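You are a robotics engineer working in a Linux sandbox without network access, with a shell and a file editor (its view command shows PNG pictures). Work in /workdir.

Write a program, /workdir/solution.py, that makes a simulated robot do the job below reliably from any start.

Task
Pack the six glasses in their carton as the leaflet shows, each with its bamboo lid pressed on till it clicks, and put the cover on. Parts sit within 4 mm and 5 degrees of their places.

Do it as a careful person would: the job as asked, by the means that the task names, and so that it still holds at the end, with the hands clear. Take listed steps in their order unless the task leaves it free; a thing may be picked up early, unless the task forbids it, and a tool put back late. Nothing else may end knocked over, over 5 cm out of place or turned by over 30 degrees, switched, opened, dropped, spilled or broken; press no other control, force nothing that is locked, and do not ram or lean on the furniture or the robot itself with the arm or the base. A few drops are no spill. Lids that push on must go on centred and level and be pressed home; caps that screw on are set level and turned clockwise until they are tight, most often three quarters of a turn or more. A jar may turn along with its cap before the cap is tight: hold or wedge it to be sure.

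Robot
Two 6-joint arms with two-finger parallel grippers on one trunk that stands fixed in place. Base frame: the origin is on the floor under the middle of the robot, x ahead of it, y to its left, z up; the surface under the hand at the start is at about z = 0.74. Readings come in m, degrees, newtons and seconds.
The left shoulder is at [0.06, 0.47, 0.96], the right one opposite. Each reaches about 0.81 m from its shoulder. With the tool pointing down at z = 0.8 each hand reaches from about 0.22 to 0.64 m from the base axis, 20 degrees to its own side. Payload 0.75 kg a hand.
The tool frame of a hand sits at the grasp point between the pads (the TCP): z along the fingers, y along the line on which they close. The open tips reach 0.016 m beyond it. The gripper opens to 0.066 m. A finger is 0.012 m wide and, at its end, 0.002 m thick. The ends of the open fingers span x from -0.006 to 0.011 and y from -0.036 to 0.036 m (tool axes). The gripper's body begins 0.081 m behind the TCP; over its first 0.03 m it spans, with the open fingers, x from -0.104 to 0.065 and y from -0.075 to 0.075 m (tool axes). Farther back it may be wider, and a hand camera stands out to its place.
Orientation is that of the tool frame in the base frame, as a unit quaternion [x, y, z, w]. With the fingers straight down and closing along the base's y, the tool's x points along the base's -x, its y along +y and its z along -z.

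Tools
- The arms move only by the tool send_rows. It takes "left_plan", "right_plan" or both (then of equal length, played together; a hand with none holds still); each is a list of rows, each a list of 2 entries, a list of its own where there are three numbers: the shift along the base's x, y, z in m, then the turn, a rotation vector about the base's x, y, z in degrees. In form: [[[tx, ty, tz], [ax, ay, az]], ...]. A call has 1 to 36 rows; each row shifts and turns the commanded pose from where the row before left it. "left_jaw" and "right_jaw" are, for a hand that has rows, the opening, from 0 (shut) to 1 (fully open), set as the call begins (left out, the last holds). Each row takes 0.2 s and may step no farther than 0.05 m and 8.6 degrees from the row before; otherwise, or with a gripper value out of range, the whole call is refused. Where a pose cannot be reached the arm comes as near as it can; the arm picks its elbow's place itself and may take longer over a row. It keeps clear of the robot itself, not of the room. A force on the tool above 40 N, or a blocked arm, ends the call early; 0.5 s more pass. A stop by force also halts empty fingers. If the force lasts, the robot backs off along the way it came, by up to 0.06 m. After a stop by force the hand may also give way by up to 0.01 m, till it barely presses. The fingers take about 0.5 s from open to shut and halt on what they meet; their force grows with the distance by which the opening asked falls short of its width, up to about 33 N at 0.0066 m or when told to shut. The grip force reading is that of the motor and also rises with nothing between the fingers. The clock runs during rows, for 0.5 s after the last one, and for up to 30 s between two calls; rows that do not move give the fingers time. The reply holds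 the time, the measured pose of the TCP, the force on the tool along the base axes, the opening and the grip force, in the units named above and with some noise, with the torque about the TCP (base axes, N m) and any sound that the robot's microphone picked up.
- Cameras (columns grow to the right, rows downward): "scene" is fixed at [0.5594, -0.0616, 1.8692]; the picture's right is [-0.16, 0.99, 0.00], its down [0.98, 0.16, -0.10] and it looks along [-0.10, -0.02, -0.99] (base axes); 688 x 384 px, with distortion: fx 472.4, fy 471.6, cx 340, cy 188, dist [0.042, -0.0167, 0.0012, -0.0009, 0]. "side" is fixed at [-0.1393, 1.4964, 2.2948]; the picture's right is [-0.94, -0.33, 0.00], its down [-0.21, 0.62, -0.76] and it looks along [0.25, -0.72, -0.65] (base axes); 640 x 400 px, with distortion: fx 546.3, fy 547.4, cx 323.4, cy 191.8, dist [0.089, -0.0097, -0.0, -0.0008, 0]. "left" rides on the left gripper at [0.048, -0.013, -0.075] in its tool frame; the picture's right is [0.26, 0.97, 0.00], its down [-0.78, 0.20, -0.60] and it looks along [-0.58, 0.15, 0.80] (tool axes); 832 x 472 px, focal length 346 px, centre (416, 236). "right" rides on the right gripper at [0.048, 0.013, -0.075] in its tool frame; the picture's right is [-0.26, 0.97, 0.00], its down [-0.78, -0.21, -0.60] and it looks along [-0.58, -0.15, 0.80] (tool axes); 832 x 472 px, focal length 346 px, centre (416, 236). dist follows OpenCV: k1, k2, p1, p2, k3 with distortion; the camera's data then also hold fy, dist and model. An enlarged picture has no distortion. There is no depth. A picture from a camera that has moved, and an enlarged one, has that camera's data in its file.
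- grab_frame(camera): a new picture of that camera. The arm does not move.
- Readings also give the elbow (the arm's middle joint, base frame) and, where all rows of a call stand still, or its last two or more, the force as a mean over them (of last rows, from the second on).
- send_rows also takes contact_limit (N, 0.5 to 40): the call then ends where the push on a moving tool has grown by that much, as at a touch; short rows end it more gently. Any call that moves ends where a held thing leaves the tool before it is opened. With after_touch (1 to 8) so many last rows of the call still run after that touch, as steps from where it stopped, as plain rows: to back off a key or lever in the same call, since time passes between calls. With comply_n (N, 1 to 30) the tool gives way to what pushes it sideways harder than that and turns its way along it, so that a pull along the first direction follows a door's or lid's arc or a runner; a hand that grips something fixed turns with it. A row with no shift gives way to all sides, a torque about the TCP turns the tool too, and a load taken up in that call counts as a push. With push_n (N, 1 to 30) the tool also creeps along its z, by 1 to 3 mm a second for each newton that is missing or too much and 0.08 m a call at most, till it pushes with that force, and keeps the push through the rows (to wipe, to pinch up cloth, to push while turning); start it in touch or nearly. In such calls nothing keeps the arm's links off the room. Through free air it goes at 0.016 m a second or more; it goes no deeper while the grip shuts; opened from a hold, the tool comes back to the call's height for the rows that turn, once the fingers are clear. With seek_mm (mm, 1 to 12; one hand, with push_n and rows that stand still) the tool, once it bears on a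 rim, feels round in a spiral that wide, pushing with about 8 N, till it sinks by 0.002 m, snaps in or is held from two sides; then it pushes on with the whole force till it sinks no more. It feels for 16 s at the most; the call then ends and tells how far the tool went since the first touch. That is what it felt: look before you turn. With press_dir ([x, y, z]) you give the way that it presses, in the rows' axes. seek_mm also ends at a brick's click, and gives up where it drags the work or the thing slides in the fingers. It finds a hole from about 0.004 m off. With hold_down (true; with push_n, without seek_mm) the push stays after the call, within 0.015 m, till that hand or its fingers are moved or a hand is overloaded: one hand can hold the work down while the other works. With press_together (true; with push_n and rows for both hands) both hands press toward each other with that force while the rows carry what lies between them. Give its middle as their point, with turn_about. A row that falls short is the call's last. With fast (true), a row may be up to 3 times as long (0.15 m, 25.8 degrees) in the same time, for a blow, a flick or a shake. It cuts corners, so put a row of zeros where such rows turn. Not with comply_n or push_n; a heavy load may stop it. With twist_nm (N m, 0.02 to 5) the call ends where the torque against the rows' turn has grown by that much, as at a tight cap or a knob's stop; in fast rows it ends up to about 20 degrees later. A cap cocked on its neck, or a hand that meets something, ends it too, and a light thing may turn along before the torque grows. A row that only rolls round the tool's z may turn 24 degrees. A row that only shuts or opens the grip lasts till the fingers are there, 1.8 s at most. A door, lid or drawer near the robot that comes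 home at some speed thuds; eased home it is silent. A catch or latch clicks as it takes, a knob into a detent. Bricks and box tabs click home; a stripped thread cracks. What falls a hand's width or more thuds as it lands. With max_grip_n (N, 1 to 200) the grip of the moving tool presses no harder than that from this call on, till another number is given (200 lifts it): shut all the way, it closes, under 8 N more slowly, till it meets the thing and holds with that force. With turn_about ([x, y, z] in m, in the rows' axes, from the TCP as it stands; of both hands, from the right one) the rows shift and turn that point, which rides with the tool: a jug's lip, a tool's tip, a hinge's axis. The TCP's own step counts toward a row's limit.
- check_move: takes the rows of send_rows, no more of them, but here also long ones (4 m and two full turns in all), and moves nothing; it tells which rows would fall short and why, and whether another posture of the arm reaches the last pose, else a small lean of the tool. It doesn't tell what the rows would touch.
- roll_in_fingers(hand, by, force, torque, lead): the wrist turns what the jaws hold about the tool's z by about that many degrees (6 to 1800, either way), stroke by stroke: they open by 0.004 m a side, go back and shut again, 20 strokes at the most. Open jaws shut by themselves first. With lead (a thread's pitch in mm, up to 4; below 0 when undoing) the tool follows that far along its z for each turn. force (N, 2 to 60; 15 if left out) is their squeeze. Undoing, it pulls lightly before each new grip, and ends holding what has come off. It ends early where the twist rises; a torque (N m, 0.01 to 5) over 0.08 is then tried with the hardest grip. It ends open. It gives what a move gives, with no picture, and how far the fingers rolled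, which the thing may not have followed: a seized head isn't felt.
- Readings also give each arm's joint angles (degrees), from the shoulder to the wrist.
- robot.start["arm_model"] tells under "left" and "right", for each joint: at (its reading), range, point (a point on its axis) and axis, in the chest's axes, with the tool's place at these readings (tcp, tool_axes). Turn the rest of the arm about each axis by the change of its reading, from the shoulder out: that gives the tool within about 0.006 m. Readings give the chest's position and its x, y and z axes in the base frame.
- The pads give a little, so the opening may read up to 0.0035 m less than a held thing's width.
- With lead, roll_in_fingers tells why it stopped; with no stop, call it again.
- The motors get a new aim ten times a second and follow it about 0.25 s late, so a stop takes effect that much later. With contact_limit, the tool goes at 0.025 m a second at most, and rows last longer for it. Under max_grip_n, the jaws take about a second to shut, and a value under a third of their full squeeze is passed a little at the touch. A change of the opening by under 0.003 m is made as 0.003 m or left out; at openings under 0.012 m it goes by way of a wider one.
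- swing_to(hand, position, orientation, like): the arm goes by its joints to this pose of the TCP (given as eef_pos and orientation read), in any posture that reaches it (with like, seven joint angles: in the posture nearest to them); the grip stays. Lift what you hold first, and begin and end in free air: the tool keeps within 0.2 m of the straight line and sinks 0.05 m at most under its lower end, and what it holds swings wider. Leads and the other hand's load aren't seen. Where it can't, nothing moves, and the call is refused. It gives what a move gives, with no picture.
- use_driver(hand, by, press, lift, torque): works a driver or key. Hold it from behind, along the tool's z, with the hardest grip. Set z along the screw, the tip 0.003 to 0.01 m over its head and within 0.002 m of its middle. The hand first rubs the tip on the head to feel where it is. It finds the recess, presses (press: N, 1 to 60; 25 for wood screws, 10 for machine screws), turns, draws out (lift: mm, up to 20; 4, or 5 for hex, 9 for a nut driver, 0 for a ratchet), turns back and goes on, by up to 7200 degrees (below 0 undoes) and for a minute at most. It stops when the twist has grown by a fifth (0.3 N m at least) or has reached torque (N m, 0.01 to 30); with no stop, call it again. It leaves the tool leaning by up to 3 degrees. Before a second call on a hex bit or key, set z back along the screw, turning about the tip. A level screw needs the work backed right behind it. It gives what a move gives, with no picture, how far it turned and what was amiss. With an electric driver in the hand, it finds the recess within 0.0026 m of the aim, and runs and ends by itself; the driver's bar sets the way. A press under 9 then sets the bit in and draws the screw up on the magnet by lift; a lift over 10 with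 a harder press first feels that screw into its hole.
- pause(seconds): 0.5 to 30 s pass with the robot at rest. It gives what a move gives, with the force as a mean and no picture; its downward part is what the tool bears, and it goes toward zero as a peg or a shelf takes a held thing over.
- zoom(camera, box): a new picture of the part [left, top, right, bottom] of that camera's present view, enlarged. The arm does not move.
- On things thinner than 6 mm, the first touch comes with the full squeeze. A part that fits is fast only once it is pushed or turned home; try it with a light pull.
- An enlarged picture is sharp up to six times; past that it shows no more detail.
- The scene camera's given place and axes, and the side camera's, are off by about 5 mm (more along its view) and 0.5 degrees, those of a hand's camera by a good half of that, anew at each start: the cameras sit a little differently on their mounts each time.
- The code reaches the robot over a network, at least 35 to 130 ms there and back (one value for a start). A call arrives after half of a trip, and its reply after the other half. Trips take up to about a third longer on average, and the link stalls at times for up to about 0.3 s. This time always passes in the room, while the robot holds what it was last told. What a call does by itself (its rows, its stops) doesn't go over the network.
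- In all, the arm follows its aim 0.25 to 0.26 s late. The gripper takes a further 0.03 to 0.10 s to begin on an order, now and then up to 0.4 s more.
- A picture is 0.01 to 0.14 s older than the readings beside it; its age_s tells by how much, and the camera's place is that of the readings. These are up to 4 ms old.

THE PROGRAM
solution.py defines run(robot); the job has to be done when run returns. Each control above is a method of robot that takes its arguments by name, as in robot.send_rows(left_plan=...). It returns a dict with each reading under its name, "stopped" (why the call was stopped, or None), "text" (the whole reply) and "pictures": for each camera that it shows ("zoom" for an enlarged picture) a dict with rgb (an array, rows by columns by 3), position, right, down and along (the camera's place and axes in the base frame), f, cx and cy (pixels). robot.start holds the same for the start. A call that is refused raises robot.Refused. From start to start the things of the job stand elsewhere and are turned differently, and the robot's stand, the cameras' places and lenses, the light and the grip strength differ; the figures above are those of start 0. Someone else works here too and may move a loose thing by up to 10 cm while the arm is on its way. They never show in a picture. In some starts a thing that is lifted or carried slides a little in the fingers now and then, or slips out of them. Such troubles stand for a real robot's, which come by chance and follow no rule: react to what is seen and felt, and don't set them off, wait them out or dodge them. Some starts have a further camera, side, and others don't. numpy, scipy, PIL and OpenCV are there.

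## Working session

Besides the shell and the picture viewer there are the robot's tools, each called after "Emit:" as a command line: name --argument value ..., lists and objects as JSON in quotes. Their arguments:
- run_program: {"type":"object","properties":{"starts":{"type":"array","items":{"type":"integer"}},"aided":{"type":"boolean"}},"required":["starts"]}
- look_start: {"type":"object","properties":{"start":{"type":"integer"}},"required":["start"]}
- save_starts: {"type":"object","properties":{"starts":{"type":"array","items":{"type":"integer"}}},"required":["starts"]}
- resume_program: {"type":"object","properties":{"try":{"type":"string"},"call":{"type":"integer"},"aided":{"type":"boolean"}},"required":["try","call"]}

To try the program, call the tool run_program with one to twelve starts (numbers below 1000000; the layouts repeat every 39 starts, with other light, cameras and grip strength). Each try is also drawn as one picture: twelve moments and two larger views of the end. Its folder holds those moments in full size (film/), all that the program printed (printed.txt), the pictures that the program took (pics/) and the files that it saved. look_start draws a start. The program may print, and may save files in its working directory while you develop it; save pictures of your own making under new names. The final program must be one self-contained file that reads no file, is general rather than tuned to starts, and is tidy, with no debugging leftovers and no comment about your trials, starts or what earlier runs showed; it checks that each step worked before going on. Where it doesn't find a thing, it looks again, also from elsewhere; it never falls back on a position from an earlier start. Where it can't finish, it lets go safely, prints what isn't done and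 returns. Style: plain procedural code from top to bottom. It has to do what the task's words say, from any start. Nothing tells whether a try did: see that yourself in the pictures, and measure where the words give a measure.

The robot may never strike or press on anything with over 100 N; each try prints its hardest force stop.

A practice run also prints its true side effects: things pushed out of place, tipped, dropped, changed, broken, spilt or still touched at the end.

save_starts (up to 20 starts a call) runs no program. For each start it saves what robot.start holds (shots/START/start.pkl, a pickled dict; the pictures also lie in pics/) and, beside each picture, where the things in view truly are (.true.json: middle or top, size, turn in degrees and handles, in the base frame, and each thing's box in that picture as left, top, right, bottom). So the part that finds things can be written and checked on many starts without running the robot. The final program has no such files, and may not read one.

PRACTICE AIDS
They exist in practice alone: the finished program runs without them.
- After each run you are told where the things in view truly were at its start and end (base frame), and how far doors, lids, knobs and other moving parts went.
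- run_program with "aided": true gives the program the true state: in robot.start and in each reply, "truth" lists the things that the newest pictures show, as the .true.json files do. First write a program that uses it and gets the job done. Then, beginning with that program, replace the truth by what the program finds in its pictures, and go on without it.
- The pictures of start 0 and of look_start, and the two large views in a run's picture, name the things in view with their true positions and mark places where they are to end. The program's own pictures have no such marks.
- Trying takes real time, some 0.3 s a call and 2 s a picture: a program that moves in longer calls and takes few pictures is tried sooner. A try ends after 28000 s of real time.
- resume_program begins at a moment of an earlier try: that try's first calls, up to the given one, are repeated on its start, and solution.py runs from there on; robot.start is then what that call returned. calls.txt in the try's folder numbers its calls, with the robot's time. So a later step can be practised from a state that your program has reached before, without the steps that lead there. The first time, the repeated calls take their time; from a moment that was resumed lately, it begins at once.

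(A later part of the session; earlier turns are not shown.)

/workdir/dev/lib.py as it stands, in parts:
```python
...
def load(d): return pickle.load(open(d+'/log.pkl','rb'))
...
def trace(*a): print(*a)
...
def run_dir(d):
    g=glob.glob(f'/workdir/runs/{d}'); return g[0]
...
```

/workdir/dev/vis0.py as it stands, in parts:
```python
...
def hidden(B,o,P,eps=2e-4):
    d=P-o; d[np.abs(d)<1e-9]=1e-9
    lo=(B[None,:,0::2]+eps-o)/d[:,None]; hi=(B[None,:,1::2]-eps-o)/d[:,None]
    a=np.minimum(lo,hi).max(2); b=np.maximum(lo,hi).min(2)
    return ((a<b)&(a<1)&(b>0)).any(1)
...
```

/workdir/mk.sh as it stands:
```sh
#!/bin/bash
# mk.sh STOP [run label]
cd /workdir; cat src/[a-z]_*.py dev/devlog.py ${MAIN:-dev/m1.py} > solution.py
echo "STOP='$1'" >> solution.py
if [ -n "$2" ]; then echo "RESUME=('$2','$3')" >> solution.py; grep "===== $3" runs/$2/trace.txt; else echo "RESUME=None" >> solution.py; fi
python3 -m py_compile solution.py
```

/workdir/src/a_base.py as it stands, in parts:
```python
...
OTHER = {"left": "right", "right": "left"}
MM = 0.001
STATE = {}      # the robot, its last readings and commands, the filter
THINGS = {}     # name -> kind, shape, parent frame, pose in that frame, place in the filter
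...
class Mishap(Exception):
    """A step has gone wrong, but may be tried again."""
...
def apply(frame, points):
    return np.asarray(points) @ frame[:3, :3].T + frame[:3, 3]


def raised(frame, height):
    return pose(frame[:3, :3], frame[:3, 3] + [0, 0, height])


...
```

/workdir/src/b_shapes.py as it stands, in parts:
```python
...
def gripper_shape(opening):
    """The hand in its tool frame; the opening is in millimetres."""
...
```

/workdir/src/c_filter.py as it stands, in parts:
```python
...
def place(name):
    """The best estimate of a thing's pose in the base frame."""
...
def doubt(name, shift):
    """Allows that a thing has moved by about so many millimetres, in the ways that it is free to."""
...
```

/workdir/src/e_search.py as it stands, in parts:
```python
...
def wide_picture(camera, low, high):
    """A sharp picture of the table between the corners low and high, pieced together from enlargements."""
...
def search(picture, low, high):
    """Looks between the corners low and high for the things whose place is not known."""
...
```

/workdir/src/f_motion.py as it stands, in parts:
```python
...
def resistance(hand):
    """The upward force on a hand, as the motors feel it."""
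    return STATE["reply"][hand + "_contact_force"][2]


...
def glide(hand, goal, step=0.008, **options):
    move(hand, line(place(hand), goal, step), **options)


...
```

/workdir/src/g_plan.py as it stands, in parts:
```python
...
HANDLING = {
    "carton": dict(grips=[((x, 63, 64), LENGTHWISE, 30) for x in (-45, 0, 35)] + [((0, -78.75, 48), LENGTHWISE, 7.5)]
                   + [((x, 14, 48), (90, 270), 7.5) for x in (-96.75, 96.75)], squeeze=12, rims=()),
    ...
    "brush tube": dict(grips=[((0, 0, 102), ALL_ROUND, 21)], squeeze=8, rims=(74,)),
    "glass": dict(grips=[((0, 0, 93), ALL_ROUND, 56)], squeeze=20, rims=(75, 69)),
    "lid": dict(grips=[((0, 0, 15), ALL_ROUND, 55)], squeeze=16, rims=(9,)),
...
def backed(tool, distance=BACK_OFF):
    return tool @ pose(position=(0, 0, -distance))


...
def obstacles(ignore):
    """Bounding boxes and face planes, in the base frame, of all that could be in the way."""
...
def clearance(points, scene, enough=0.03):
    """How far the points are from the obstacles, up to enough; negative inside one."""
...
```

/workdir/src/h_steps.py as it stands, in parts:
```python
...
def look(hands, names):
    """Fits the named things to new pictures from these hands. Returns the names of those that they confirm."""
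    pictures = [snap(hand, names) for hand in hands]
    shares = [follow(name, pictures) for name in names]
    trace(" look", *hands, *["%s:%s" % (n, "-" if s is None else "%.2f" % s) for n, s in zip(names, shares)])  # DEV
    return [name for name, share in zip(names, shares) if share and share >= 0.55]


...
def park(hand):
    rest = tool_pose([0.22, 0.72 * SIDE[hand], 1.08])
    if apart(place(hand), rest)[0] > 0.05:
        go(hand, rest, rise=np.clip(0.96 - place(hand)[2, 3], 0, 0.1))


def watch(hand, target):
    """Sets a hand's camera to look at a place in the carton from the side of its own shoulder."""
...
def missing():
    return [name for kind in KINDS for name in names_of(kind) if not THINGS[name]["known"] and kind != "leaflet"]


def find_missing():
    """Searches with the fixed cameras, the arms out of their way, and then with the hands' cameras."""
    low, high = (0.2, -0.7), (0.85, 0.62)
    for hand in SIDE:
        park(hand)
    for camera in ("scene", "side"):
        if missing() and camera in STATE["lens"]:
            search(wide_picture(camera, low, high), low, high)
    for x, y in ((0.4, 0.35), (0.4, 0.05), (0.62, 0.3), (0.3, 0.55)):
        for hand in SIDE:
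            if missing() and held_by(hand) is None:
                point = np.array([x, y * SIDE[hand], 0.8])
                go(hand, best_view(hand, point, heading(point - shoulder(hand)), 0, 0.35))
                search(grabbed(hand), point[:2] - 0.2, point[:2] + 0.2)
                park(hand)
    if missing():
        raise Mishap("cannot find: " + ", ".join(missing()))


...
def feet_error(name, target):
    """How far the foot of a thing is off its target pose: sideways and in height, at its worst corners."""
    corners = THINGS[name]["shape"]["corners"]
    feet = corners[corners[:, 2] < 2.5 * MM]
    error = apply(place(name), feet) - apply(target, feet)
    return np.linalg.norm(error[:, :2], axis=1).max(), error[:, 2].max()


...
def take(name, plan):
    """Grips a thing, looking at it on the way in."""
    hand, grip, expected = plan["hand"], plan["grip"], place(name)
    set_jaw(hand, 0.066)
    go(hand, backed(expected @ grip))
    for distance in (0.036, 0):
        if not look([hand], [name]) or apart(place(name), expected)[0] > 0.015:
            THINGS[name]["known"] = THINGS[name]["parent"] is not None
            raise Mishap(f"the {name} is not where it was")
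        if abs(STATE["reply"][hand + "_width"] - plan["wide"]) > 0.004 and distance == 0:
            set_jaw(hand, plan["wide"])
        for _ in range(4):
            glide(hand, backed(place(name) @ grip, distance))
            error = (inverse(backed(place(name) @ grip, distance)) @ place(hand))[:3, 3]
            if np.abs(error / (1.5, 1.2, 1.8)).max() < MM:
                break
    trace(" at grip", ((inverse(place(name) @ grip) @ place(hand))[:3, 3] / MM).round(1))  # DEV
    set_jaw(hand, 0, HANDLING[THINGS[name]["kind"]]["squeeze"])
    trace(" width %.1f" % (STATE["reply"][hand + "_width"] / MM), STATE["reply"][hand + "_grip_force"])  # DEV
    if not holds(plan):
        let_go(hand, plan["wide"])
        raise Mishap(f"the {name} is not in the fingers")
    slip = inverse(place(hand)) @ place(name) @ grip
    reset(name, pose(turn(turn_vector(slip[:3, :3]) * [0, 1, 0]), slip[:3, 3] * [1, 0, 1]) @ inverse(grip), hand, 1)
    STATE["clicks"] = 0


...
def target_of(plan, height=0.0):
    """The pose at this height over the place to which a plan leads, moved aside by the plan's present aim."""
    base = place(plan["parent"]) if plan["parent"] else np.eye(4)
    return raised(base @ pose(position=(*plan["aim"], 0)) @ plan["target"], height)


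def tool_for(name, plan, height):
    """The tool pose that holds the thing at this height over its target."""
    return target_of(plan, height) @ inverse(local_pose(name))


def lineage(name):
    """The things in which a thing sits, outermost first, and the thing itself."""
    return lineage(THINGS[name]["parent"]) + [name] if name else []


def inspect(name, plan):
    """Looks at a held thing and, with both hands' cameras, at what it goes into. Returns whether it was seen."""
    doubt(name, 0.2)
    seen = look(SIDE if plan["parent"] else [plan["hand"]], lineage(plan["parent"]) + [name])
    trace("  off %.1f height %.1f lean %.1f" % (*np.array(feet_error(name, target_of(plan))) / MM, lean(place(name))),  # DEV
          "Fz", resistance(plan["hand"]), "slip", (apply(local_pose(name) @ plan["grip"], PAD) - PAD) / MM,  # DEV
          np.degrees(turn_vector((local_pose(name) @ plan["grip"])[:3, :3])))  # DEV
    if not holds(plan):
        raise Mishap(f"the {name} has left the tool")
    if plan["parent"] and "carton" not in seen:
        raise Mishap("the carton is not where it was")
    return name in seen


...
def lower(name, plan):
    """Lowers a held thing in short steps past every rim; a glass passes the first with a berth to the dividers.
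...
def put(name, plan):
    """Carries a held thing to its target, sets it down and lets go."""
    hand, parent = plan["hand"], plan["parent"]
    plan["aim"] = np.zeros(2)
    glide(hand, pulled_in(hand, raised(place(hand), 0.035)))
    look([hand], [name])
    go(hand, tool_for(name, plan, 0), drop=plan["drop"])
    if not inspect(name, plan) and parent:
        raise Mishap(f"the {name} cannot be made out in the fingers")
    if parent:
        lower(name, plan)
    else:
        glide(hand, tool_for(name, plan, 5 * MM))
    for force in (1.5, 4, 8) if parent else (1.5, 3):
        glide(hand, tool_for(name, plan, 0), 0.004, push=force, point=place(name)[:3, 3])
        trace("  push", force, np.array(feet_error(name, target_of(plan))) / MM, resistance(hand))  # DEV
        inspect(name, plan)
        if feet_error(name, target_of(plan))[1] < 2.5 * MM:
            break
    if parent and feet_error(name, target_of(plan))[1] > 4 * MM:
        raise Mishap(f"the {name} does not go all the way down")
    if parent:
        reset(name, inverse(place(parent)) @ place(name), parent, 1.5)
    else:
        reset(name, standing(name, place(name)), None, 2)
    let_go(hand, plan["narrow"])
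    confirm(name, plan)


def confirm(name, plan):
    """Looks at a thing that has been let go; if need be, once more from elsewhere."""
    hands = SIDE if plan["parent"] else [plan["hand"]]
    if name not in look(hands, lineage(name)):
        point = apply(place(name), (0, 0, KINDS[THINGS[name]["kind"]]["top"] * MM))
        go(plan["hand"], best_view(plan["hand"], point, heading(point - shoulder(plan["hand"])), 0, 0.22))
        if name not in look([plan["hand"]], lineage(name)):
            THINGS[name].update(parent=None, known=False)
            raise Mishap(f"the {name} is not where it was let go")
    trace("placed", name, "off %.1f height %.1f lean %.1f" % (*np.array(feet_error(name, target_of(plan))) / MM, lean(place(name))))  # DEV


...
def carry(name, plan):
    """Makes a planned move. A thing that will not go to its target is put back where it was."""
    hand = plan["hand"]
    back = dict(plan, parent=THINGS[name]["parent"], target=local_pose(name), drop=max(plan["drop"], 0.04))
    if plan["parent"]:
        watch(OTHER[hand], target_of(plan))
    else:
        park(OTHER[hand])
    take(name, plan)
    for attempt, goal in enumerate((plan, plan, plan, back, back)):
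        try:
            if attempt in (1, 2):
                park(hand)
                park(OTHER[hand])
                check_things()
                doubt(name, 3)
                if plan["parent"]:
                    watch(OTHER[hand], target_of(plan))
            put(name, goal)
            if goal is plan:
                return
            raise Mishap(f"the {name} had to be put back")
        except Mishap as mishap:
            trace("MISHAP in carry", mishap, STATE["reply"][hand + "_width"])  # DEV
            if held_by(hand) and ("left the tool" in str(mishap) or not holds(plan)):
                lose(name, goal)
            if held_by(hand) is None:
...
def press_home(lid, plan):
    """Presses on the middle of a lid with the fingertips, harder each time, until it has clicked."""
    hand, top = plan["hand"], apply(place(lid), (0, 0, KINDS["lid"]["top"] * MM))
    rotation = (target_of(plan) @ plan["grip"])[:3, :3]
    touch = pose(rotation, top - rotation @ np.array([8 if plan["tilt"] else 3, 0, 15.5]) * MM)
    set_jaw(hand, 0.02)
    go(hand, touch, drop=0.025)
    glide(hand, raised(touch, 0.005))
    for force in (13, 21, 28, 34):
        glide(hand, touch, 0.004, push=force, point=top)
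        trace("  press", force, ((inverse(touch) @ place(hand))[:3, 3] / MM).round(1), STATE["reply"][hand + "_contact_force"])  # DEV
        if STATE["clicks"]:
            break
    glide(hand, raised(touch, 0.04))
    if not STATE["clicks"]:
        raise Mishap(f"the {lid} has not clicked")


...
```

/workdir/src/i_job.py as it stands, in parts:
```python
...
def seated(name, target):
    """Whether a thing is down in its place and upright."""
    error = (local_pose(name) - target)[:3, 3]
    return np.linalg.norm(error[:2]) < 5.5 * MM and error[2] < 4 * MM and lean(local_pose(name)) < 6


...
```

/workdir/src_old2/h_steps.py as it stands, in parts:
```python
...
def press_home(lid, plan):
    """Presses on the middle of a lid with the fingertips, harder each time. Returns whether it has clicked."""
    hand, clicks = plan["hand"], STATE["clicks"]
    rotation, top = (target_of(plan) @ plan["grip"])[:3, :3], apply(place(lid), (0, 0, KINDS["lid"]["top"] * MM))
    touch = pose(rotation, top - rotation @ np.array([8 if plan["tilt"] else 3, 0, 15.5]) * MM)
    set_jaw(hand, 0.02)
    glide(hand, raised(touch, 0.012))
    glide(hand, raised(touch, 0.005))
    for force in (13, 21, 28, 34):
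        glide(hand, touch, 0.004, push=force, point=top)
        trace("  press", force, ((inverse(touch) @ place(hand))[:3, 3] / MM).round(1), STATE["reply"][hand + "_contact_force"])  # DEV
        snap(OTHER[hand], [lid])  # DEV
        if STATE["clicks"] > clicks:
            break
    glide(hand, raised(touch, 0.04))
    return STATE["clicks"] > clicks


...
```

```bash
cd /workdir; for x in 2:lid0 9:lid3 11:lid3; do s=${x%:*}; l=${x#*:}; echo == $x; sed -n "/===== $l/,/press/p" runs/019_start$s/trace.txt | tail -12 | cut -c1-150; done; cd dev; cat > s7.py <<'E'
from lib import *
for d in ('019_start2','019_start9','019_start11'):
    lens,L=load(run_dir(d)); C=[e for e in L if e[0]=='call']
    S=[i for i,e in enumerate(C) if e[4].get('heard')]
    for i in S:
        if C[i][4]['left_width']>0.03:
            for e in C[i-3:i+3]: print(d,e[1],e[3],e[4].get('heard'),e[4]['left_contact_force'],e[4]['left_width'],(e[5]['left'][:3,3]*1e3).round(1))
E
python3 s7.py
```

```text
== 2:lid0
 725   948   off 3.6 height 32.1 lean 1.5 Fz -1.7 slip [-0.85  0.23  0.19] [ 0.31 -0.46 -0.  ]
 729   952  look left right carton:0.90 glass 2:0.91 lid 6:0.83
 729   952   off 0.3 height 11.7 lean 0.8 Fz 0.9 slip [-0.75  0.14  0.23] [-0.04 -0.66  0.  ]
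 732   955  look left right carton:0.91 glass 2:- lid 6:0.82
 732   955   off 1.4 height 2.1 lean 0.4 Fz -0.5 slip [-0.74  0.09  0.3 ] [-0.24 -0.79  0.01]
 733   957   push 1.5 [ 0.4  -0.69] 3.5
 735   957  look left right carton:0.89 glass 2:- lid 6:0.79
 735   957   off 0.4 height -0.2 lean 0.4 Fz 3.5 slip [-0.76  0.06 -0.05] [-0.26 -1.03  0.  ]
 737   958 SOUND send_rows snap
 741   963  look left right carton:0.90 glass 2:- lid 6:0.88
 741   963 placed lid 6 off 0.6 height 0.9 lean 1.5
 745   971   press 13 [-0.1  0.9  0.5] [0.3, 1.0, 15.3]
== 9:lid3
 946  1304  look left right carton:0.92 glass 1:0.92 lid 6:0.74
 946  1304   off 0.6 height 14.9 lean 0.2 Fz -1.3 slip [-0.71  0.02  1.08] [-0.16 -0.43 -0.01]
 949  1306  look left right carton:0.91 glass 1:0.86 lid 6:0.79
 949  1306   off 1.4 height 7.3 lean 0.3 Fz -1.3 slip [-0.66 -0.02  1.03] [-0.2  -0.53 -0.01]
 950  1309   stall 1 7.3 to 3.0 reached 6.9 -1.7
 951  1311   push 1.5 [0.74 0.36] 3.5
 953  1311  look left right carton:0.90 glass 1:- lid 6:0.80
 953  1311   off 0.3 height 0.6 lean 0.6 Fz 3.5 slip [-0.66 -0.03  0.92] [-0.35 -0.91 -0.01]
 955  1312 SOUND send_rows snap
 959  1317  look left right carton:0.91 glass 1:- lid 6:0.89
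 959  1317 placed lid 6 off 0.2 height 1.5 lean 1.3
 963  1326   press 13 [-0.3  0.7  0.3] [0.7, -1.5, 17.6]
== 11:lid3
 800  1010   off 1.6 height 31.5 lean 0.9 Fz 0.6 slip [-0.73 -0.03  0.36] [ 0.39 -0.26 -0.  ]
 803  1012  look left right carton:0.93 glass 5:0.87 lid 4:0.79
 803  1012   off 1.0 height 15.6 lean 0.4 Fz 0.8 slip [-0.64 -0.05  0.3 ] [ 0.39 -0.26 -0.  ]
 806  1014  look left right carton:0.94 glass 5:0.85 lid 4:0.84
 806  1014   off 0.8 height 5.1 lean 0.3 Fz 0.2 slip [-0.66 -0.05  0.3 ] [ 0.47 -0.29 -0.  ]
 807  1017   push 1.5 [0.1  0.19] 4.0
 809  1017  look left right carton:0.95 glass 5:- lid 4:0.85
 809  1017   off 0.1 height 0.6 lean 0.5 Fz 4.0 slip [-0.63 -0.06  0.1 ] [ 0.37 -0.58 -0.  ]
 811  1018 SOUND send_rows snap
 815  1023  look left right carton:0.93 glass 5:- lid 4:0.89
 815  1023 placed lid 4 off 0.3 height 1.3 lean 1.2
 819  1031   press 13 [0.6 0.7 0.2] [-0.8, 0.7, 15.0]
019_start2 730 {} None [0.9, -1.7, -0.5] 0.053 [413.3 -11.9 874.5]
019_start2 733 {} None [2.9, -4.5, 3.5] 0.0527 [414.  -11.8 871.3]
019_start2 736 {} None [2.3, -2.3, -0.4] 0.0527 [413.6 -11.5 872.5]
019_start2 737 {'left_jaw': 0.9242424242424242, 'max_grip_n': 200} snap [-2.1, 3.7, -0.8] 0.0607 [413.3 -11.3 872. ]
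019_start2 738 {} None [-2.3, 3.1, -1.1] 0.0607 [406.5  -3.3 930.9]
019_start2 739 {'left_jaw': 1.0, 'max_grip_n': 200} None [0.8, -1.7, 0.4] 0.0657 [406.7  -3.6 931.2]
019_start2 876 {'right_jaw': 0.30303030303030304, 'max_grip_n': 200} None [0.5, 0.6, 0.8] 0.0659 [ 270.9  193.5 1016.9]
019_start2 877 {} None [0.3, 0.2, -0.2] 0.0659 [ 270.8  193.5 1016.9]
019_start2 878 {} None [-0.4, 1.1, 0.1] 0.0659 [ 270.8  193.5 1016.9]
019_start2 879 {} snap [1.1, 0.1, 0.1] 0.0659 [ 270.8  193.5 1016.9]
019_start2 880 {} None [0.2, -1.1, -0.3] 0.0659 [ 270.8  193.5 1016.9]
019_start2 887 {'right_jaw': 1.0, 'max_grip_n': 200} None [-0.3, -0.9, 0.3] 0.0659 [ 270.8  193.5 1016.9]
019_start9 950 {} None [-3.1, 5.6, -1.7] 0.0533 [416.9  10.7 879.5]
019_start9 951 {} None [2.3, -3.1, 3.5] 0.0532 [416.9  11.9 873. ]
019_start9 954 {} None [2.5, -3.4, 0.6] 0.0532 [417.1  11.3 873. ]
019_start9 955 {'left_jaw': 0.9242424242424242, 'max_grip_n': 200} snap [1.3, -1.5, 0.4] 0.0612 [416.2  11.9 872. ]
019_start9 956 {} None [-0.9, 1.8, -1.6] 0.0612 [407.9  20.5 930.9]
019_start9 957 {'left_jaw': 1.0, 'max_grip_n': 200} None [-1.1, 2.3, -0.9] 0.066 [408.4  20.1 933.4]
019_start11 804 {} None [3.0, -3.2, 0.2] 0.0532 [469.   57.9 877. ]
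019_start11 807 {} None [4.1, -3.1, 4.0] 0.0532 [469.3  58.3 872.1]
019_start11 810 {} None [1.8, -2.9, 1.1] 0.0532 [469.   58.5 872.4]
019_start11 811 {'left_jaw': 0.9242424242424242, 'max_grip_n': 200} snap [-0.1, -0.6, -1.2] 0.061 [468.5  58.9 872.3]
019_start11 812 {} None [-1.4, 1.1, -1.2] 0.061 [459.6  66.6 932.3]
019_start11 813 {'left_jaw': 1.0, 'max_grip_n': 200} None [-0.3, 0.1, 0.2] 0.0661 [459.9  66.2 933. ]
```

```bash
cd /workdir; python3 - <<'E'
import re,glob
for d in sorted(glob.glob('runs/019_start*')):
    L=open(d+'/trace.txt').read().split('=====')
    for blk in L:
        ls=blk.splitlines()
        st=[re.sub(r'\s+',' ',l[10:]) for l in ls if 'stall' in l]
        st=[x for x in st if float(x.split()[-1])>1.5 or x.split()[1]!='1']
        if st: print(d[9:],ls[0],[l[16:] for l in ls if ' plan ' in l][-1],st)
E
sed -n "/===== glass/,/===== lid0/p" runs/019_start2/trace.txt | grep -B8 -A12 -m1 "stall [2-9] 3" | cut -c1-140
```

```text
start13  glass5 glass 6 left tilt 10 score 1.27 yaw -105 to -45 [' stall 2 37.2 to 23.2 reached 34.0 5.3']
start2  glass2 glass 1 left tilt 0 score 1.28 yaw -255 to 74 [' stall 2 34.6 to 20.6 reached 32.5 7.9']
start27  glass2 glass 3 left tilt 10 score 1.09 yaw -15 to -46 [' stall 2 75.6 to 66.6 reached 74.7 6.3']
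start31  glass1 glass 2 left tilt 20 score 0.74 yaw -90 to -47 [' stall 2 36.2 to 22.2 reached 32.8 4.4', ' stall 2 39.4 to 25.4 reached 33.8 3.1']
start31  glass5 glass 5 left tilt 10 score 1.25 yaw -15 to -47 [' stall 2 36.6 to 22.6 reached 32.9 6.3']
start9  glass1 glass 4 left tilt 30 score 0.65 yaw 60 to -45 [' stall 2 35.9 to 21.9 reached 34.4 6.7', ' stall 2 36.2 to 22.2 reached 35.1 6.8']
 518   705  look left right carton:0.90 glass 1:0.86
 518   705   off 0.8 height 78.4 lean 0.3 Fz -0.3 slip [-1.03  0.06 -1.59] [-0.91 -0.14  0.02]
 521   708  look left right carton:0.92 glass 1:0.84
 521   708   off 1.7 height 71.9 lean 0.2 Fz -2.1 slip [-1.04  0.05 -1.62] [-0.94 -0.08  0.03]
 524   709  look left right carton:0.90 glass 1:0.84
 524   709   off 0.7 height 71.3 lean 0.3 Fz -0.6 slip [-1.04  0.05 -1.67] [-0.95 -0.08  0.04]
 527   712  look left right carton:0.90 glass 1:0.85
 527   712   off 0.9 height 60.0 lean 0.1 Fz -0.6 slip [-1.06  0.04 -1.61] [-0.99 -0.01  0.06]
 530   719   stall 2 34.6 to 20.6 reached 32.5 7.9
 533   722  look left right carton:0.90 glass 1:0.79
 533   722   off 4.1 height 73.3 lean 2.8 Fz -1.5 slip [-0.98  0.08 -2.27] [-1.26 -3.44  0.05]
 536   724    shifted glass 1 4 0.85 > 0.77 [254. 378. 300. 379.]
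 536   724  look left right carton:0.88 glass 1:0.85
 536   724   off 6.0 height 76.0 lean 3.7 Fz -1.2 slip [-0.79  0.05 -2.31] [ 0.4  -6.55  0.14]
 539   726  look left right carton:0.89 glass 1:0.86
 539   726   off 1.1 height 74.0 lean 0.4 Fz -0.9 slip [-0.81  0.07 -2.29] [ 0.44 -6.54  0.2 ]
 542   729  look left right carton:0.89 glass 1:0.84
 542   729   off 0.8 height 65.6 lean 0.1 Fz -2.8 slip [-0.84  0.09 -2.28] [ 0.45 -6.44  0.25]
 548   742   push 1.5 [ 0.99 -0.04] -0.1
 550   742  look left right carton:0.93 glass 1:0.92
 550   742   off 0.5 height 0.2 lean 0.1 Fz -0.1 slip [-0.72  0.08 -2.38] [ 0.52 -6.43  0.28]
```

```bash
cd /workdir; grep -B6 -A3 "carton is not where" runs/019_start31/trace.txt | cut -c1-140; python3 - <<'E'
def sub(f,a,b):
    s=open(f).read(); assert s.count(a)==1,(f,a,s.count(a)); open(f,'w').write(s.replace(a,b))
sub('src/g_plan.py','rims=(75, 69))','rims=(75, 69, 35))')
f='src/h_steps.py'
sub(f,'''    """Searches with the fixed cameras, the arms out of their way, and then with the hands' cameras."""''',
'''    """Searches with the scene camera, the arms out of its way, and then with the hands' cameras."""''')
sub(f,'''    for camera in ("scene", "side"):
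        if missing() and camera in STATE["lens"]:
            search(wide_picture(camera, low, high), low, high)
''','''    search(wide_picture("scene", low, high), low, high)
''')
sub(f,'''    if not inspect(name, plan) and parent:
        raise Mishap(f"the {name} cannot be made out in the fingers")
    if parent:
        lower(name, plan)
    else:
        glide(hand, tool_for(name, plan, 5 * MM))
    for force in (1.5, 4, 8) if parent else (1.5, 3):
        glide(hand, tool_for(name, plan, 0), 0.004, push=force, point=place(name)[:3, 3])
        trace("  push", force, np.array(feet_error(name, target_of(plan))) / MM, resistance(hand))  # DEV
        inspect(name, plan)
        if feet_error(name, target_of(plan))[1] < 2.5 * MM:
            break
    if parent and feet_error(name, target_of(plan))[1] > 4 * MM:
        raise Mishap(f"the {name} does not go all the way down")
''','''    if parent:
        watch(OTHER[hand], target_of(plan))
    if not inspect(name, plan) and parent:
        raise Mishap(f"the {name} cannot be made out in the fingers")
    if parent:
        lower(name, plan)
    else:
        glide(hand, tool_for(name, plan, 5 * MM))
    proud = 2 * MM * bool(parent and THINGS[name]["kind"] == "lid")       # a lid is only laid on for now
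    for force in (0, 1.5, 4) if proud else (1.5, 4, 8) if parent else (1.5, 3):
        glide(hand, tool_for(name, plan, proud), 0.004, push=force, point=place(name)[:3, 3])
        trace("  push", force, np.array(feet_error(name, target_of(plan))) / MM, resistance(hand))  # DEV
        inspect(name, plan)
        if feet_error(name, target_of(plan))[1] < proud + 2.5 * MM:
            break
    if parent and feet_error(name, target_of(plan))[1] > proud + 4 * MM:
        raise Mishap(f"the {name} does not go all the way down")
''')
sub(f,'''    if plan["parent"]:
        watch(OTHER[hand], target_of(plan))
    else:
        park(OTHER[hand])
    take(name, plan)
''','''    if plan["parent"] and not STATE["failures"]:
        watch(OTHER[hand], target_of(plan))
    reaching = apply(backed(place(name) @ plan["grip"]), gripper_shape(66)["points"])
    if not plan["parent"] or STATE["failures"] or clearance(reaching, obstacles(set(THINGS) - {OTHER[hand]}), 0.05) < 0.05:
        park(OTHER[hand])
    take(name, plan)
''')
sub(f,'''                doubt(name, 3)
                if plan["parent"]:
                    watch(OTHER[hand], target_of(plan))
''','''                doubt(name, 3)
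''')
sub(f,'''    glide(hand, raised(touch, 0.005))
    for force in (13, 21, 28, 34):''','''    glide(hand, raised(touch, 0.005))
    clicks = STATE["clicks"]
    for force in (13, 21, 28, 34):''')
sub(f,'''        if STATE["clicks"]:
            break''','''        if STATE["clicks"] > clicks:
            break''')
sub('src/i_job.py','''error[2] < 4 * MM and''','''error[2] < (5.5 if THINGS[name]["kind"] == "lid" else 4) * MM and''')
E
```

```text
 979  1334   off 1.1 height 26.2 lean 0.1 Fz -0.5 slip [0.35 0.01 0.35] [-0.19  0.05  0.  ]
 982  1336  look left right carton:0.92 cover:0.90
 982  1336   off 1.1 height 18.7 lean 0.2 Fz -0.6 slip [ 0.37 -0.    0.34] [-0.17 -0.01  0.01]
 984  1341   push 1.5 [0.88 0.19] 5.4
 986  1341  look left right carton:- cover:0.99
 986  1341   off 0.6 height 0.4 lean 0.2 Fz 5.4 slip [0.34 0.03 0.18] [-0.02 -0.18  0.03]
 986  1341 MISHAP in carry the carton is not where it was 0.0153
 990  1355 check can:93 
 993  1363  look right cover:0.75
 996  1370  look left right carton:0.93 cover:0.81
```

```bash
cd /workdir; python3 - <<'E'
def sub(f,a,b):
    s=open(f).read(); assert s.count(a)==1,(f,a,s.count(a)); open(f,'w').write(s.replace(a,b))
f='src/h_steps.py'
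sub(f,'''    """Fits the named things to new pictures from these hands. Returns the names of those that they confirm."""''',
'''    """Fits the named things to new pictures from these hands. Tells of each if it is there; None if it is hidden."""''')
sub(f,'''    return [name for name, share in zip(names, shares) if share and share >= 0.55]''',
'''    return {name: None if share is None else bool(share >= 0.55) for name, share in zip(names, shares)}''')
sub(f,'if not look([hand], [name]) or apart','if not look([hand], [name])[name] or apart')
sub(f,'''    if plan["parent"] and "carton" not in seen:''','''    if plan["parent"] and seen["carton"] is False:''')
sub(f,'    return name in seen\n','    return seen[name]\n')
sub(f,'if name not in look(hands, lineage(name)):','if not look(hands, lineage(name))[name]:')
sub(f,'if name not in look([plan["hand"]], lineage(name)):','if not look([plan["hand"]], lineage(name))[name]:')
E
grep -n "look(" src/*.py; ./mk.sh short0
```

```text
src/h_steps.py:19:def look(hands, names):
src/h_steps.py:131:        if not look([hand], [name])[name] or apart(place(name), expected)[0] > 0.015:
src/h_steps.py:179:    seen = look(SIDE if plan["parent"] else [plan["hand"]], lineage(plan["parent"]) + [name])
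src/h_steps.py:245:    look([hand], [name])
src/h_steps.py:275:    if not look(hands, lineage(name))[name]:
src/h_steps.py:278:        if not look([plan["hand"]], lineage(name))[name]:
```

Emit:
run_program --starts '[14]'

```text
start 14: the program ran to its end; ended at 287 s after 229 calls; force stops 0; side effects: none; picture: runs/020_start14/film.png
truly, at the start (base frame, m): six-cell carton middle [0.558, -0.014, 0.779], turned 12.0 degrees; small can glass middle [0.516, 0.417, 0.801], turned 93.0 degrees; small can glass middle [0.522, 0.323, 0.801], turned 133.0 degrees; small can glass middle [0.527, 0.228, 0.801], turned 173.0 degrees; small can glass middle [0.602, 0.423, 0.801], turned -147.0 degrees; small can glass middle [0.607, 0.328, 0.801], turned -107.0 degrees; small can glass middle [0.75, 0.336, 0.796], turned 170.0 degrees; long divider middle [0.435, -0.285, 0.785], turned -90.0 degrees; short divider middle [0.397, -0.285, 0.785], turned -90.0 degrees; short divider middle [0.359, -0.285, 0.785], turned -90.0 degrees; straw box middle [0.56, -0.432, 0.795], turned 0.0 degrees; brush tube middle [0.4, -0.425, 0.801], turned 90.0 degrees; carton cover middle [0.56, -0.28, 0.796], turned -90.0 degrees; small bamboo lid middle [0.43, 0.412, 0.753], turned 93.0 degrees; small bamboo lid middle [0.436, 0.317, 0.753], turned 148.0 degrees; small bamboo lid middle [0.451, 0.194, 0.753], turned 108.0 degrees
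truly, at the end (base frame, m): six-cell carton middle [0.409, 0.012, 0.779], turned -178.0 degrees; small can glass middle [0.516, 0.417, 0.801], turned 93.0 degrees; small can glass middle [0.522, 0.323, 0.801], turned 133.0 degrees; small can glass middle [0.527, 0.228, 0.801], turned 173.0 degrees; small can glass middle [0.602, 0.423, 0.801], turned -147.0 degrees; small can glass middle [0.607, 0.328, 0.801], turned -107.0 degrees; small can glass middle [0.75, 0.336, 0.796], turned 170.0 degrees; long divider middle [0.408, 0.026, 0.784], turned 2.0 degrees; short divider middle [0.397, -0.285, 0.785], turned -90.0 degrees; short divider middle [0.359, -0.285, 0.785], turned -90.0 degrees; straw box middle [0.56, -0.432, 0.795], turned 0.0 degrees; brush tube middle [0.4, -0.425, 0.801], turned 90.0 degrees; carton cover middle [0.55, -0.308, 0.796], turned -90.0 degrees; small bamboo lid middle [0.43, 0.412, 0.753], turned 93.0 degrees; small bamboo lid middle [0.436, 0.317, 0.753], turned 148.0 degrees; small bamboo lid middle [0.451, 0.194, 0.753], turned 108.0 degrees
cpu 24 calls 229
```

```bash
cd /workdir; grep -vE " look |  off " runs/020_start14/trace.txt | cut -c1-200
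```

```text
   0     0 ===== calibrate
  16    13 tray patch [351. 310.]
  16    13 tray patch [309. 347.]
  16    13 tray 0.99+0.81 0.97+0.30
  16    13 leaflet 0.80+0.77 0.80+0.77 0.80+0.39
  16    13 carton 0.61+0.98 0.45+0.55 0.42+0.57
  16    13 cover 0.87+0.99 0.60+0.53 0.56+0.48
  16    13 long divider 0.86+0.95 0.77+0.00 0.75+0.00
  16    13 short divider 0.83+0.97 0.85+0.94 0.87+0.41 0.85+0.00
  16    13 straw box 0.66+0.94 0.68+0.14 0.67+0.14
  16    13 brush tube 0.88+0.80 0.59+0.17 0.58+0.16
  16    13 glass 0.92+1.00 0.90+1.00 0.92+0.98 0.90+0.99 0.90+0.99 0.90+0.99 0.45+0.47 0.41+0.33
  16    13 lid 0.88+0.99 0.86+1.00 0.87+0.98 0.87+0.98 0.86+0.98 0.86+0.95 0.45+0.00 0.43+0.00
  18    31 calibrate left 0.94 0.85 0.98 - - - - - - -
  20    35 calibrate left 0.97 0.95 1.00 - - - - - - 0.84
  22    39 calibrate left 0.94 0.93 0.79 0.57 - - - - - -
  24    43 calibrate left 0.93 0.85 0.99 0.66 - - - - - -
  31    50 check can:98 lor:95 sh1:96 sh2:95 stx:94 bre:81 gl1:100 gl2:100 gl3:99 gl4:99 gl5:100 gl6:99 li1:100 li2:100 li3:100 li4:100 li5:100 li6:97 cor:100 
  33    57 calibrate right 0.92 0.91 1.00 - 0.86 - - - - -
  35    61 calibrate right 0.97 0.82 0.00 - - 1.00 - - 0.90 0.89
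  37    66 calibrate right 0.90 0.90 0.01 0.80 - - - - - -
  39    69 calibrate right 0.96 0.86 0.01 - - - - - - 0.91
  40    77 ===== carton
  46    77 check can:98 lor:95 sh1:97 sh2:95 stx:88 bre:80 gl1:100 gl2:100 gl3:99 gl4:99 gl5:99 gl6:98 li1:100 li2:100 li3:99 li4:100 li5:100 li6:98 cor:6 MISSING
  58    77 cover 0.86+0.93 0.61+0.43 0.55+0.44
  58    77 plan carton right tilt 40 score 6.20 yaw 12 to -223
  66    96  at grip [ 1.1 -0.7  1. ]
  67    98  width 34.3 10.0
  71   103 MISHAP the carton is not in the fingers
  77   103 check can:96 lor:95 sh1:97 sh2:93 stx:98 bre:80 gl1:100 gl2:100 gl3:99 gl4:99 gl5:100 gl6:100 li1:100 li2:100 li3:100 li4:100 li5:100 li6:98 cor:94 
  77   103 plan carton right tilt 30 score 6.34 yaw 12 to -223
  87   118  at grip [ 0.8 -1.6  2.5]
  88   119  width 34.3 9.8
  92   125 MISHAP the carton is not in the fingers
  98   125 check can:94 lor:96 sh1:98 sh2:95 stx:99 bre:80 gl1:100 gl2:100 gl3:98 gl4:99 gl5:99 gl6:99 li1:100 li2:100 li3:100 li4:100 li5:99 li6:98 cor:92 
  98   125 plan carton right tilt 40 score 6.63 yaw 12 to -223
 101   128    shifted carton 4 0.92 > 0.00 [  0. 217. 178. 221.]
 105   134  at grip [ 0.5 -0.3  1.1]
 106   136  width 34.3 9.7
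 110   142 MISHAP the carton is not in the fingers
 116   142 check can:96 lor:95 sh1:98 sh2:93 stx:98 bre:80 gl1:100 gl2:100 gl3:99 gl4:99 gl5:100 gl6:99 li1:100 li2:100 li3:100 li4:100 li5:100 li6:98 cor:93 
 116   142 plan carton right tilt 40 score 6.79 yaw 13 to -223
 127   157  at grip [ 0.3  0.2 -0. ]
 128   158  width 34.3 10.0
 132   164 MISHAP the carton is not in the fingers
 138   164 check can:96 lor:95 sh1:98 sh2:94 stx:99 bre:81 gl1:100 gl2:100 gl3:99 gl4:99 gl5:100 gl6:99 li1:100 li2:100 li3:100 li4:100 li5:100 li6:98 cor:93 
 138   164 plan carton right tilt 0 score 7.14 yaw -77 to 47
 145   178  at grip [ 0.6 -0.2 -0.6]
 146   180  width 7.0 18.5
 152   193   push 1.5 [0.88 0.69] -0.5
 158   199 placed carton off 0.5 height 0.0 lean 0.0
 158   199 plan carton right tilt 0 score 5.56 yaw -43 to 2
 165   210  at grip [ 0.5  0.4 -1.2]
 166   212  width 29.6 10.1
 172   222   push 1.5 [ 1.09 -0.13] -2.1
 178   228 placed carton off 0.6 height 0.1 lean 0.1
 178   228 ===== long
 184   228 check can:88 lor:94 sh1:- sh2:- stx:97 bre:81 gl1:100 gl2:100 gl3:99 gl4:99 gl5:99 gl6:98 li1:100 li2:100 li3:100 li4:100 li5:100 li6:98 cor:94 
 184   228 plan long divider right tilt 20 score 1.14 yaw -90 to 2
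 195   251  at grip [-0.7 -0.2  0.3]
 196   252  width 2.0 24.9
 221   281   push 1.5 [0.9 1.1] -0.4
 229   287 placed long divider off 0.5 height 0.5 lean 0.1
 229   287 ===== short0
```

View /workdir/runs/020_start14/film.png

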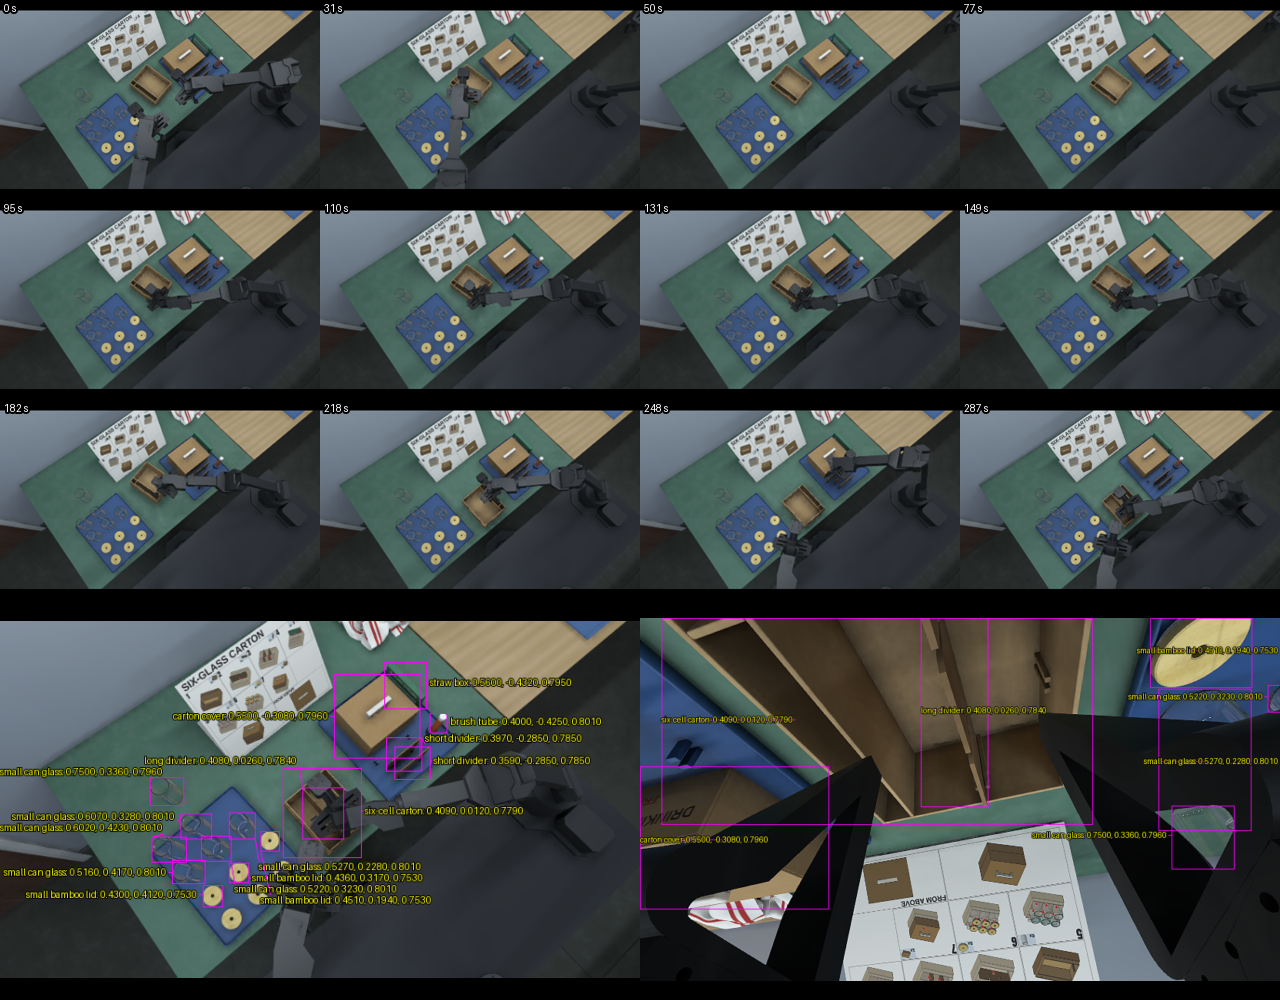

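```bash
cd /workdir; sed -i 's/((x, 63, 64), LENGTHWISE, 30)/((x, 63, 68), LENGTHWISE, 30)/' src/g_plan.py; ./mk.sh none; cat > dev/sumr.py <<'E'
import sys,glob,re
for d in sorted(glob.glob(f'/workdir/runs/{sys.argv[1]}_start*'),key=lambda d:int(d.split('start')[1])):
    step='';out=[]
    for l in open(d+'/trace.txt'):
        if '=====' in l: step=l.split()[-1]
        elif re.search('MISHAP|STOPPED|UNFIN|stall [2-9]',l) or ('SOUND' in l and 'snap' not in l): out.append(f'{step}@{l.split()[0]}:'+re.sub(r'\s+',' ',l[11:].strip()).replace('MISHAP ','')[:70])
        elif 'MISSING' in l: out.append(f'{step}@{l.split()[0]}:lost '+' '.join(x for x in l.split()[3:-1] if x.split(':')[1]!='-' and int(x.split(':')[1])<=40))
    print(d.split('/')[-1],open(d+'/printed.txt').read().strip().replace('\n',' ')[-70:]); [print('     ',o) for o in out[:int(sys.argv[2]) if len(sys.argv)>2 else 12]]
E
```

```text
(no output)
```

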